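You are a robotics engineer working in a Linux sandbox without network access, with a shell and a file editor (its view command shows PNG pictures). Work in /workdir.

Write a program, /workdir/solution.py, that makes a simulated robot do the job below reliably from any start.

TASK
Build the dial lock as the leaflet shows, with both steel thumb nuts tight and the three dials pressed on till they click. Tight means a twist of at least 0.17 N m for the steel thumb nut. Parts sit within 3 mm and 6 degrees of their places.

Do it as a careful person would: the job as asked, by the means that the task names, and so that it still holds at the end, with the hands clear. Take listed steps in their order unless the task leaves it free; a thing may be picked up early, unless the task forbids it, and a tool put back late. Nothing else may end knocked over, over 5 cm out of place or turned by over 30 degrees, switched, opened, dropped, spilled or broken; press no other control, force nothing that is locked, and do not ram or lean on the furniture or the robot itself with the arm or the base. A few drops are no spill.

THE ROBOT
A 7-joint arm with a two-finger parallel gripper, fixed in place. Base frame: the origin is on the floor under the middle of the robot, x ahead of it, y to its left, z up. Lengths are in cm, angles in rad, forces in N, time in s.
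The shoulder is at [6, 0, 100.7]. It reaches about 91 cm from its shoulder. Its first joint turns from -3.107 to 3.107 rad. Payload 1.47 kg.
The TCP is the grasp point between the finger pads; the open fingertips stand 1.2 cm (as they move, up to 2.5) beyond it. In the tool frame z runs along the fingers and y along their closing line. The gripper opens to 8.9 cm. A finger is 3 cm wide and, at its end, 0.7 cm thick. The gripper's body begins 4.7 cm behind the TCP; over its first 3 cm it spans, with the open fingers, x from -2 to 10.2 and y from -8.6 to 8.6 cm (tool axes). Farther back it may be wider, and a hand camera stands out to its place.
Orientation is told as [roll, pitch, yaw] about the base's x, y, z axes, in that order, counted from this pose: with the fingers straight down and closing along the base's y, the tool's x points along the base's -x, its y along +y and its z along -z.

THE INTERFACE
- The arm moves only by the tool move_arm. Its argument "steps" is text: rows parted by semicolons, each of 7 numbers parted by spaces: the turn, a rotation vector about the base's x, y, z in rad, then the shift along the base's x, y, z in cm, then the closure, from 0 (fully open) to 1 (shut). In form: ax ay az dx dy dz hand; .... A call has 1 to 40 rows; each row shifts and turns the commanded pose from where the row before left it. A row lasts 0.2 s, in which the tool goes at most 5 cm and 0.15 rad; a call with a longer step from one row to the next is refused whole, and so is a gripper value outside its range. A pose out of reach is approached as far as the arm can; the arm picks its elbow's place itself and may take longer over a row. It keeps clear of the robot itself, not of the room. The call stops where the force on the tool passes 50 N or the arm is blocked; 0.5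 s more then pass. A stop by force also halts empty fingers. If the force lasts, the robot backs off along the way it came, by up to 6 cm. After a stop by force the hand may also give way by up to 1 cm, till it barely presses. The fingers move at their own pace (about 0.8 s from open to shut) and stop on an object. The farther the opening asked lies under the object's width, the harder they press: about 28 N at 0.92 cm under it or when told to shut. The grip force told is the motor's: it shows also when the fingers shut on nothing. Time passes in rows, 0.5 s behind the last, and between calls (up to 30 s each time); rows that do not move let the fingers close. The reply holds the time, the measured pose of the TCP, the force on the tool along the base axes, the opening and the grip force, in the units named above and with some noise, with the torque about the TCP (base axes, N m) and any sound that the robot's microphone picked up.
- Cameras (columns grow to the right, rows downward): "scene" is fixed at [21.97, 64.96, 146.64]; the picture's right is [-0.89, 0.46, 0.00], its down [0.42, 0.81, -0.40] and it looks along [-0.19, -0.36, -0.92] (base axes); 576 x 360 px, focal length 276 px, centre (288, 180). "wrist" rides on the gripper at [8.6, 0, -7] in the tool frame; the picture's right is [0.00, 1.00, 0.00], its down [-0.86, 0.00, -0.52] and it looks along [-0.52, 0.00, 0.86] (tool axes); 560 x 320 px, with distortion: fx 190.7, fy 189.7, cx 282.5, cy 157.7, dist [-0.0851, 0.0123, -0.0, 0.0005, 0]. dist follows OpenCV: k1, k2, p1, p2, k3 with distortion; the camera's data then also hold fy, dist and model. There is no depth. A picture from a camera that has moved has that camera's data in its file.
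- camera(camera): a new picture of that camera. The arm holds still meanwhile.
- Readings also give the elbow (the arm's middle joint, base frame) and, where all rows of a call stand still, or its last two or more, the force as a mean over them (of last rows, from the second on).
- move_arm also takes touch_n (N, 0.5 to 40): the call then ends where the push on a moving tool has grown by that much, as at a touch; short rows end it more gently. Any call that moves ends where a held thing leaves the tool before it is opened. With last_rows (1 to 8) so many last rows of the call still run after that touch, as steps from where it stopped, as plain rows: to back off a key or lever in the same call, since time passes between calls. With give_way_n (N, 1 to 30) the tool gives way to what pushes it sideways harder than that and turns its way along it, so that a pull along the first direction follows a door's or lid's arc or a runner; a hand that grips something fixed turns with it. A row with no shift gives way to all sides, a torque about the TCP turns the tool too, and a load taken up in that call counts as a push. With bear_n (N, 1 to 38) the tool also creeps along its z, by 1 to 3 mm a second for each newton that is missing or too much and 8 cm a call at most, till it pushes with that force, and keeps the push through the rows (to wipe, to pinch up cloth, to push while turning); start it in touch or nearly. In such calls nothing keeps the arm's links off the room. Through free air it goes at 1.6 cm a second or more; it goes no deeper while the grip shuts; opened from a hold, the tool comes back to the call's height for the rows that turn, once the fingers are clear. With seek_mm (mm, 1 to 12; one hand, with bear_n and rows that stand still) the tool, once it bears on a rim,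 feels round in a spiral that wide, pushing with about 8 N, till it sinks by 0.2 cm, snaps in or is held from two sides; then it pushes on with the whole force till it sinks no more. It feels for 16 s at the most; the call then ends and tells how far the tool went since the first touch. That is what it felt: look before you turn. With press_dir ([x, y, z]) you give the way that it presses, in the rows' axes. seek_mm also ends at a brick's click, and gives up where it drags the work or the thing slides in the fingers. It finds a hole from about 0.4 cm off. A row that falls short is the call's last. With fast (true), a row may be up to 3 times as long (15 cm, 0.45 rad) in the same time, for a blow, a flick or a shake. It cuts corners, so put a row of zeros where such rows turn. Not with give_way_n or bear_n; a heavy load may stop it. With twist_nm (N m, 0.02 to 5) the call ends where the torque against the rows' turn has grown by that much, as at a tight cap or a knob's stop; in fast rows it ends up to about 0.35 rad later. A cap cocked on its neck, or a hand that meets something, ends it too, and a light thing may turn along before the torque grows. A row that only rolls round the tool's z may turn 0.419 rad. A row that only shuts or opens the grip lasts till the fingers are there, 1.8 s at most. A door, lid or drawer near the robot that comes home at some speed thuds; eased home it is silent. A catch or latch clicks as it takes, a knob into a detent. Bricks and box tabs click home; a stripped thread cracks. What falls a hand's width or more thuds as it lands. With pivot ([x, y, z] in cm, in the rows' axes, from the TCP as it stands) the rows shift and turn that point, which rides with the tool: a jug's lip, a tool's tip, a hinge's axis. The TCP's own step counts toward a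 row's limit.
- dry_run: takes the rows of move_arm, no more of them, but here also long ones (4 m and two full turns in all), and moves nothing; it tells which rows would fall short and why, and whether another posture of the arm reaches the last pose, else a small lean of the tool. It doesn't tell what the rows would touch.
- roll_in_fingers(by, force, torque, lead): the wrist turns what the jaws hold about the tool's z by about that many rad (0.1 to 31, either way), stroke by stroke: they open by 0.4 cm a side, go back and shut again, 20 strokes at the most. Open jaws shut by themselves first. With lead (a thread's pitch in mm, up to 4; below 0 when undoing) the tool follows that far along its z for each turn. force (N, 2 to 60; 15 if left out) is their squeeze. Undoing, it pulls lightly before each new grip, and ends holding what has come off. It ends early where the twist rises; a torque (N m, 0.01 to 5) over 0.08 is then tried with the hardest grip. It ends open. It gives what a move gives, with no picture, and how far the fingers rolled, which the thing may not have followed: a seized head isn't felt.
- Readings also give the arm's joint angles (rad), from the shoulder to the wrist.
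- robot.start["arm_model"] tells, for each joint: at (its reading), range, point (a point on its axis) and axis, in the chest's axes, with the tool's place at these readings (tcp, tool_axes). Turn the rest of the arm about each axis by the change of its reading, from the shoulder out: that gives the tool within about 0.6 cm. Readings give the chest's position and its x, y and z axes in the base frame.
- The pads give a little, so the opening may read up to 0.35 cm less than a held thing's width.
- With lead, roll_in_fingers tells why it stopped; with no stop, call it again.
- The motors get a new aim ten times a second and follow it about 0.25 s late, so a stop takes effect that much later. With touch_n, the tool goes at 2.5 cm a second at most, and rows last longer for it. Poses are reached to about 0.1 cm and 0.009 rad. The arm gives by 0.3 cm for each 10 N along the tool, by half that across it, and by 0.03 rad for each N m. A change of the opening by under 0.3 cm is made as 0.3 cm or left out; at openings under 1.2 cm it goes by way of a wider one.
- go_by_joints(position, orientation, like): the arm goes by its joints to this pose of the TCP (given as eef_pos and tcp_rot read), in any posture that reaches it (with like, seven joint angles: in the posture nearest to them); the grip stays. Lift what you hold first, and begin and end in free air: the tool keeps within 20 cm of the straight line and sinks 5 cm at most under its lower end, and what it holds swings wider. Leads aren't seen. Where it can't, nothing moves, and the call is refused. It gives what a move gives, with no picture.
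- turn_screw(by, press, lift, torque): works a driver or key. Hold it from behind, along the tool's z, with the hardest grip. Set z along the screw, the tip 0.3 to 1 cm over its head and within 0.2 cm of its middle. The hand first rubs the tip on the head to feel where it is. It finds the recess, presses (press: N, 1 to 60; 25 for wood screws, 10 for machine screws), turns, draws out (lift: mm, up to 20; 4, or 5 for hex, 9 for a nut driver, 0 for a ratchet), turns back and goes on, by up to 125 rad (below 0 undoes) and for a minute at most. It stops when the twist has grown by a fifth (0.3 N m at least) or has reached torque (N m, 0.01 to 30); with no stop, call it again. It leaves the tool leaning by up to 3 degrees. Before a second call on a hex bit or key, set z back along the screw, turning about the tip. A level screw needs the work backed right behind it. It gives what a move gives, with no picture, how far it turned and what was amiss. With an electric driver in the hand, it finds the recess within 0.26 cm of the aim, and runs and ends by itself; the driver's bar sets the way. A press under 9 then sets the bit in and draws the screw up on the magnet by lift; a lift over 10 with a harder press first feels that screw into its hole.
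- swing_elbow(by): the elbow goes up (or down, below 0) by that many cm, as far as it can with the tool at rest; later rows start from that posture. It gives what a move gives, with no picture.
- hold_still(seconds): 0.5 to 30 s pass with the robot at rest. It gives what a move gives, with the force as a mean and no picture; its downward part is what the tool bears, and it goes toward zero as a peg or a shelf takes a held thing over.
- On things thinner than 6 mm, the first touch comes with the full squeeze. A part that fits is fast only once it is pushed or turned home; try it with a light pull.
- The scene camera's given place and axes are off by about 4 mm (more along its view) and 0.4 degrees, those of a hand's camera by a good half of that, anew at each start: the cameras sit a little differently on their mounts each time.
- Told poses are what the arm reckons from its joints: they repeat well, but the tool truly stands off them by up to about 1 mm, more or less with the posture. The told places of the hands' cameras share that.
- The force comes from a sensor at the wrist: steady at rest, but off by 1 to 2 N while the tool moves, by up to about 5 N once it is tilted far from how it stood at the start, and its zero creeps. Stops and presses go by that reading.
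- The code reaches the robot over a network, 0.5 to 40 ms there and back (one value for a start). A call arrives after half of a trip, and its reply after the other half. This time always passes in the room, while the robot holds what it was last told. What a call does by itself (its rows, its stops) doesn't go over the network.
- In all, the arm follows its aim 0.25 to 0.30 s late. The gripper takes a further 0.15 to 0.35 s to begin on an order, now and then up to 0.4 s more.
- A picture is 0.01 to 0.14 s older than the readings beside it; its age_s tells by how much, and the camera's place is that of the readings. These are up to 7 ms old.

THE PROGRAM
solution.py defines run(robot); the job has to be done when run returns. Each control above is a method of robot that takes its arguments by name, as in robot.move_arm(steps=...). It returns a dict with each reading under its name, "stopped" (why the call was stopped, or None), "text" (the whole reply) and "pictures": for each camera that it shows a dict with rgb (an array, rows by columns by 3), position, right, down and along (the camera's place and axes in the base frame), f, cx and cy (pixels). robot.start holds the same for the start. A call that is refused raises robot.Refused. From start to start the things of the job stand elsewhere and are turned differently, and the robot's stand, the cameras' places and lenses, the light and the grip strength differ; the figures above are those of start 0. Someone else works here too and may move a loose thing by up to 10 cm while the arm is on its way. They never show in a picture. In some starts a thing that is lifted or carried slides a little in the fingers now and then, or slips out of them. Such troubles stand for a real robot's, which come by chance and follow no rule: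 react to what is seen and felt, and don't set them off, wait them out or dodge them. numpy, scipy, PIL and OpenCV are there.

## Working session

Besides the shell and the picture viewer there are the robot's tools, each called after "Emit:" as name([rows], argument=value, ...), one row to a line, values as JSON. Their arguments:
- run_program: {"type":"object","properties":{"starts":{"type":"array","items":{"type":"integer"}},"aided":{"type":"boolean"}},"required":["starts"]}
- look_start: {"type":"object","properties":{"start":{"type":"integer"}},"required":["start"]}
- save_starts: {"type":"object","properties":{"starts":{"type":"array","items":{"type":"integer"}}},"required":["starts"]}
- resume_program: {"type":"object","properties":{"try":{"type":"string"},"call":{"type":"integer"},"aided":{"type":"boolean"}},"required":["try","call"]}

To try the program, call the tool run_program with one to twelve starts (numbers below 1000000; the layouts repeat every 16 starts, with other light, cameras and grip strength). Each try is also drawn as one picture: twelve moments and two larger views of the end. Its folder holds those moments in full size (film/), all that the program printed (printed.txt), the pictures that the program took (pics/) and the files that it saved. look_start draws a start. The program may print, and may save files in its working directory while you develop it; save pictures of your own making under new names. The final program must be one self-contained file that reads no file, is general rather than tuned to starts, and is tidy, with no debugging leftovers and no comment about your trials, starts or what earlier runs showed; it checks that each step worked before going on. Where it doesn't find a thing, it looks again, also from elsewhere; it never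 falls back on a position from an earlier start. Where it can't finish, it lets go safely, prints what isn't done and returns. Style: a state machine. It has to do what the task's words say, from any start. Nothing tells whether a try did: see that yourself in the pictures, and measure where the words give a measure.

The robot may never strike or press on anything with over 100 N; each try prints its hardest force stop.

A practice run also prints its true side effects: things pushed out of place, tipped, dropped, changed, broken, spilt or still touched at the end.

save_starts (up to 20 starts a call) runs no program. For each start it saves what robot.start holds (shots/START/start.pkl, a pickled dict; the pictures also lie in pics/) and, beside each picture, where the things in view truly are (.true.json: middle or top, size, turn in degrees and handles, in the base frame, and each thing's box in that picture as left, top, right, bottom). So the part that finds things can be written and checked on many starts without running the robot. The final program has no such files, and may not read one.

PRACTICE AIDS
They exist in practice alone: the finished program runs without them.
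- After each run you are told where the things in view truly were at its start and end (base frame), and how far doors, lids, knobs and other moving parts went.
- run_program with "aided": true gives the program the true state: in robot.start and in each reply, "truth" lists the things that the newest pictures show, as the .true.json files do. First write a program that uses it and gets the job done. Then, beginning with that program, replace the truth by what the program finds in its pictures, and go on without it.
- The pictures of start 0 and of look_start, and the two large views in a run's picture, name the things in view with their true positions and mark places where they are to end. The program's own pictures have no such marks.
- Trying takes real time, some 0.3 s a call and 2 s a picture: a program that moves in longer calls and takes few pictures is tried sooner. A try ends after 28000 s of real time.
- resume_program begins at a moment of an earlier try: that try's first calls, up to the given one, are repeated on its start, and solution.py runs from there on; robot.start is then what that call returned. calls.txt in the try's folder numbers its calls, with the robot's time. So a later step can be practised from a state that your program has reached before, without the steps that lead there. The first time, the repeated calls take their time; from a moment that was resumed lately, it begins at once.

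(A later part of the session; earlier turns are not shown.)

```bash
cd /workdir && ls -la . tools runs view | head -150
```

```text
.:
total 40
drwxr-xr-x  8 agent agent 4096 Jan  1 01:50 .
drwxr-xr-x 22 root  root  4096 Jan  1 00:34 ..
drwxr-xr-x  2 agent agent 4096 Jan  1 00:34 pics
drwxr-xr-x 27 agent agent 4096 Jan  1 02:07 runs
drwxr-xr-x 18 agent agent 4096 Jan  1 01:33 shots
-rw-r--r--  1 agent agent 3618 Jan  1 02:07 solution.py
drwxr-xr-x  3 agent agent 4096 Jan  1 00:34 start0
drwxr-xr-x  2 agent agent 4096 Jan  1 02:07 tools
drwxr-xr-x  2 agent agent 4096 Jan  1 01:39 view

runs:
total 108
drwxr-xr-x 27 agent agent 4096 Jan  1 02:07 .
drwxr-xr-x  8 agent agent 4096 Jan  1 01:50 ..
drwxr-xr-x  3 agent agent 4096 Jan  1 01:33 002_start1
drwxr-xr-x  4 agent agent 4096 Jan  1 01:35 003_start14
drwxr-xr-x  4 agent agent 4096 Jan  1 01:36 004_start14
drwxr-xr-x  4 agent agent 4096 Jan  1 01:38 005_start14
drwxr-xr-x  4 agent agent 4096 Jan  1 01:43 006_start0
drwxr-xr-x  4 agent agent 4096 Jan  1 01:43 006_start12
drwxr-xr-x  4 agent agent 4096 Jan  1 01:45 007_start1
drwxr-xr-x  4 agent agent 4096 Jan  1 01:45 007_start10
drwxr-xr-x  4 agent agent 4096 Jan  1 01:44 007_start11
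drwxr-xr-x  4 agent agent 4096 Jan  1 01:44 007_start13
drwxr-xr-x  4 agent agent 4096 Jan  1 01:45 007_start2
drwxr-xr-x  4 agent agent 4096 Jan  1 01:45 007_start3
drwxr-xr-x  4 agent agent 4096 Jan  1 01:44 007_start4
drwxr-xr-x  4 agent agent 4096 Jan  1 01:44 007_start5
drwxr-xr-x  4 agent agent 4096 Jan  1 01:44 007_start6
drwxr-xr-x  4 agent agent 4096 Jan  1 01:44 007_start7
drwxr-xr-x  4 agent agent 4096 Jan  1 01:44 007_start8
drwxr-xr-x  4 agent agent 4096 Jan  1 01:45 007_start9
drwxr-xr-x  4 agent agent 4096 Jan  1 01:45 008_start14
drwxr-xr-x  4 agent agent 4096 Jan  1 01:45 008_start15
drwxr-xr-x  4 agent agent 4096 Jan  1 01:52 009_start15
drwxr-xr-x  4 agent agent 4096 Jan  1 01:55 010_start14
drwxr-xr-x  3 agent agent 4096 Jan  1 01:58 011_start14
drwxr-xr-x  4 agent agent 4096 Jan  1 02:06 012_start14
drwxr-xr-x  3 agent agent 4096 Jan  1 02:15 013_start14

tools:
total 60
drwxr-xr-x 2 agent agent 4096 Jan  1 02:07 .
drwxr-xr-x 8 agent agent 4096 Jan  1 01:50 ..
-rw-r--r-- 1 agent agent 1661 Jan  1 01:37 cam.py
-rw-r--r-- 1 agent agent 1464 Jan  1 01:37 exp1.py
-rw-r--r-- 1 agent agent 1639 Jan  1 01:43 exp2.py
-rw-r--r-- 1 agent agent 2018 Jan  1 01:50 exp3.py
-rw-r--r-- 1 agent agent 1194 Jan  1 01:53 exp4.py
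-rw-r--r-- 1 agent agent  795 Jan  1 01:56 exp5.py
-rw-r--r-- 1 agent agent 1552 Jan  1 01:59 exp6.py
-rw-r--r-- 1 agent agent  644 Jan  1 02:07 exp7.py
-rw-r--r-- 1 agent agent 1965 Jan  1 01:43 explib.py
-rw-r--r-- 1 agent agent  732 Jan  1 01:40 g14.py
-rw-r--r-- 1 agent agent  579 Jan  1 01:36 grid.py
-rw-r--r-- 1 agent agent  898 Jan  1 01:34 mont.py
-rw-r--r-- 1 agent agent 2974 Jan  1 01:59 phys.py

view:
total 15024
drwxr-xr-x 2 agent agent    4096 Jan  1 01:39 .
drwxr-xr-x 8 agent agent    4096 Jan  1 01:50 ..
-rw-r--r-- 1 agent agent 1794039 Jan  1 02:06 a.png
-rw-r--r-- 1 agent agent   28776 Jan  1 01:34 all.txt
-rw-r--r-- 1 agent agent  815659 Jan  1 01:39 b.png
-rw-r--r-- 1 agent agent 1961752 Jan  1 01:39 c.png
-rw-r--r-- 1 agent agent 2896271 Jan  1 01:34 m_scene0.png
-rw-r--r-- 1 agent agent 2924614 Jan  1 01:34 m_scene1.png
-rw-r--r-- 1 agent agent 2468796 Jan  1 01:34 m_wrist0.png
-rw-r--r-- 1 agent agent 2467226 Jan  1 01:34 m_wrist1.png
```

```bash
cd /workdir && cat tools/cam.py tools/phys.py tools/exp7.py tools/g14.py tools/grid.py
```

```text
import numpy as np, cv2, pickle, json
class Cam:
    def __init__(s,p):
        s.rgb=p.get('rgb'); s.o=np.array(p['position'],float)
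        s.R=np.array([p['right'],p['down'],p['along']],float)
        u,_,vt=np.linalg.svd(s.R); s.R=u@vt
        s.K=np.array([[p['f'],0,p['cx']],[0,p.get('fy',p['f']),p['cy']],[0,0,1.]]); s.d=np.array(p.get('dist',[0]*5),float)
    def proj(s,P):
        P=np.asarray(P,float); q=(P-s.o)@s.R.T; x=q[...,0]/q[...,2]; y=q[...,1]/q[...,2]
        k1,k2,p1,p2,k3=s.d; r=x*x+y*y; g=1+r*(k1+r*(k2+r*k3))
        xd=x*g+2*p1*x*y+p2*(r+2*x*x); yd=y*g+p1*(r+2*y*y)+2*p2*x*y
        return np.stack([xd*s.K[0,0]+s.K[0,2],yd*s.K[1,1]+s.K[1,2]],-1)
    def ray(s,uv):
        uv=np.asarray(uv,float)
        n=cv2.undistortPointsIter(uv.reshape(-1,1,2),s.K,s.d,None,None,(3,30,1e-9)).reshape(-1,2)
        return (np.c_[n,np.ones(len(n))]@s.R).reshape(uv.shape[:-1]+(3,))
    def onz(s,uv,z):
        r=s.ray(uv); return s.o+r*((z-s.o[2])/r[...,2:3])
    def ortho(s,c,ex,ey,w,h,res):
        xs=np.arange(-w/2,w/2,res)+res/2; ys=np.arange(-h/2,h/2,res)+res/2
        P=np.asarray(c)+xs[None,:,None]*np.asarray(ex)+ys[:,None,None]*np.asarray(ey)
        m=s.proj(P).astype(np.float32)
        return cv2.remap(s.rgb,m[...,0],m[...,1],cv2.INTER_CUBIC)
def load(run):
    return [(n,Cam(o['pictures']['wrist']),o) for n,o in pickle.load(open(f'runs/{run}/shots.pkl','rb'))]
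def tri(cams,uvs):
    A=np.zeros((3,3)); b=np.zeros(3)
    for c,uv in zip(cams,uvs):
        r=c.ray(uv); r/=np.linalg.norm(r); M=np.eye(3)-np.outer(r,r); A+=M; b+=M@c.o
    P=np.linalg.solve(A,b)
    return P,[np.round(c.proj(P)-uv,1) for c,uv in zip(cams,uvs)]
import numpy as np, cv2, pickle
from scipy.spatial.transform import Rotation as Rot
R0=np.diag([-1.,1,-1]); Z=np.array([0,0,1.])
def log(*a):
    with open('log.txt','a') as f: print(*a,file=f)
def Rof(rpy): return Rot.from_euler('xyz',rpy).as_matrix()@R0
def rpyof(R): return Rot.from_matrix(R@R0).as_euler('xyz')
def Rz(y): return Rot.from_euler('z',y).as_matrix()
def Rd(yaw): return Rz(yaw)@R0
def tip(w): return -3+np.sqrt(5.5**2-((w-1.85)/2)**2)
class A:
    def __init__(s,robot):
        s.r=robot; s.s=robot.start; s.g=1-s.s['width']/8.9 if s.s['grip_force']<5 else 1.; s.g=min(1,max(0,s.g)); s.shots=[]; s.sync()
    def sync(s): s.ap=s.p; s.aR=s.R
    @property
    def p(s): return np.array(s.s['eef_pos'])
    @property
    def R(s): return Rof(s.s['tcp_rot'])
    def show(s,tag):
        o=s.s; log(tag,o['time'],o['eef_pos'],o['tcp_rot'],'F',o['force'],'T',o['torque'],'w',o['width'],o['grip_force'],'|',' / '.join(l for l in o['text'].split('\n') if l.split(':')[0] not in('time','eef_pos','tcp_rot','force','torque','width','grip_force','joint angles','elbow','chest position','chest axes') and not l.startswith('joints allow')))
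    def path(s,poses,step=4.,turn=0.14,**kw):
        rows=[]
        for p,R in poses:
            d=p-s.ap; w=Rot.from_matrix(R@s.aR.T).as_rotvec()
            n=int(max(1,np.ceil(np.linalg.norm(d)/step-1e-6),np.ceil(np.linalg.norm(w)/turn)))
            rows+=[' '.join('%.6f'%v for v in [*(w/n),*(d/n),s.g])]*n; s.ap=np.array(p,float); s.aR=R
        for i in range(0,len(rows),40):
            s.s=s.r.move_arm(steps=';'.join(rows[i:i+40]),**kw)
            if s.s['stopped']: s.sync(); break
        if 'bear_n' in kw or 'give_way_n' in kw: s.sync()
    def go(s,p,R=None,**kw): s.path([(np.array(p,float),s.aR if R is None else R)],**kw)
    def settle(s,p,R):
        p=np.array(p,float); s.go(p,R); E=[]
        for k in range(3):
            s.path([(p+0.4*Z,Rz(0.04*(-1)**k)@R),(p,R)])
            E.append(np.r_[s.p-p,Rot.from_matrix(s.R@R.T).as_rotvec()])
        e=np.mean(E,0); log('  settle',np.round(e,3)); s.ap=s.ap+e[:3]; s.aR=Rot.from_rotvec(e[3:]).as_matrix()@s.aR
        s.path([(p+0.4*Z,Rz(-0.04)@R),(p,R)])
    def grip(s,w):
        s.g=float(np.clip(1-w/8.9,0,1)); s.s=s.r.move_arm(steps=f'0 0 0 0 0 0 {s.g}')
    def snap(s,name):
        o=s.r.camera(camera='wrist'); o['state']={k:v for k,v in s.s.items() if k!='pictures'}; s.shots.append((name,o)); pickle.dump(s.shots,open('shots.pkl','wb')); return o
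C=np.array([49.97,.55,0]); LY=np.radians(-89.75)
def L(x,y,z): return C+Rz(LY)@[x,y,0]+z*Z
def pick(a,xy,yaw,w,ztip,clear=1.4):
    R=Rd(yaw); xy=np.r_[xy,0]
    a.g=1-(w+clear)/8.9
    a.path([(a.ap*[1,1,0]+88*Z,a.aR),(xy+88*Z,R)])
    z=ztip+tip(w); a.settle(xy+(z+3)*Z,R); a.go(xy+z*Z,step=.5,touch_n=6); a.show('down'); a.grip(0); a.show('shut'); a.go(xy+86*Z,step=2); a.show('up')
def carry(a,P,yaw):
    a.path([(a.ap*[1,1,0]+88*Z,a.aR),(P*[1,1,0]+88*Z,Rd(yaw))]); a.settle(P,Rd(yaw))
def run(robot):
    a=A(robot); Y=LY-np.pi/2; R=Rd(Y)
    a.g=1.; a.go(L(5.5,.7,87),R)
    for x in [5.5,0]:
        a.go(L(x,.7,84),R)
        for f in [3,12,20,30,40]:
            a.go(a.ap-2.5*Z,step=.1,touch_n=f); a.show('press %d'%f)
            if 'snap' in a.s['text']: break
        a.go(a.p+1*Z); a.go(a.ap-2.5*Z,step=.1,touch_n=3); a.show('after')
        a.go(a.p+2*Z)
    a.grip(3.6); a.go(L(10.4,0,85),R); a.go(L(10.4,0,81),R,step=.5); a.grip(0)
    for k in range(3):
        a.go(a.ap,Rz(-0.3)@a.aR,turn=0.02,twist_nm=0.2); a.show('twist')
        a.s=robot.hold_still(seconds=.5); a.show('hold')
    a.grip(3.6); a.go(a.ap+5*Z)
import sys; sys.path.insert(0,'tools')
from cam import *
from scipy.spatial.transform import Rotation as Rot
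import copy
S=load('005_start14'); x=np.load('/tmp/cal14.npy')
def corr(c,x):
    c=copy.copy(c); c.o=c.o+x[:3]@c.R; c.R=Rot.from_rotvec(x[3:6]).as_matrix()@c.R; return c
C=[corr(s[1],x) for s in S]
def og(c,ctr,yaw,w,h,res=0.02,gain=1.,grid=True):
    ex=np.array([np.cos(yaw),np.sin(yaw),0]); ey=np.array([-ex[1],ex[0],0])
    im=np.clip(c.ortho(ctr,ex,-ey,w,h,res)*gain,0,255).astype(np.uint8)
    if grid:
        for x in range(-int(w/2),int(w/2)+1):
            for y in range(-int(h/2),int(h/2)+1):
                cv2.circle(im,(int((x+w/2)/res),int((h/2-y)/res)),1 if (x%5 or y) else 3,(0,255,0),-1)
    return im
import sys,cv2,numpy as np
# grid.py out scale cols files...
out,sc,cols=sys.argv[1],float(sys.argv[2]),int(sys.argv[3])
ims=[]
for f in sys.argv[4:]:
    im=cv2.resize(cv2.imread(f),None,fx=sc,fy=sc,interpolation=cv2.INTER_CUBIC)
    cv2.putText(im,f.split('/')[-1][:-4],(4,16),0,0.5,(0,255,0),1); ims.append(im)
h=max(i.shape[0] for i in ims); w=max(i.shape[1] for i in ims)
ims=[cv2.copyMakeBorder(i,0,h-i.shape[0],0,w-i.shape[1],0) for i in ims]
while len(ims)%cols: ims.append(ims[0]*0)
cv2.imwrite(out,np.vstack([np.hstack(ims[i:i+cols]) for i in range(0,len(ims),cols)]))
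```

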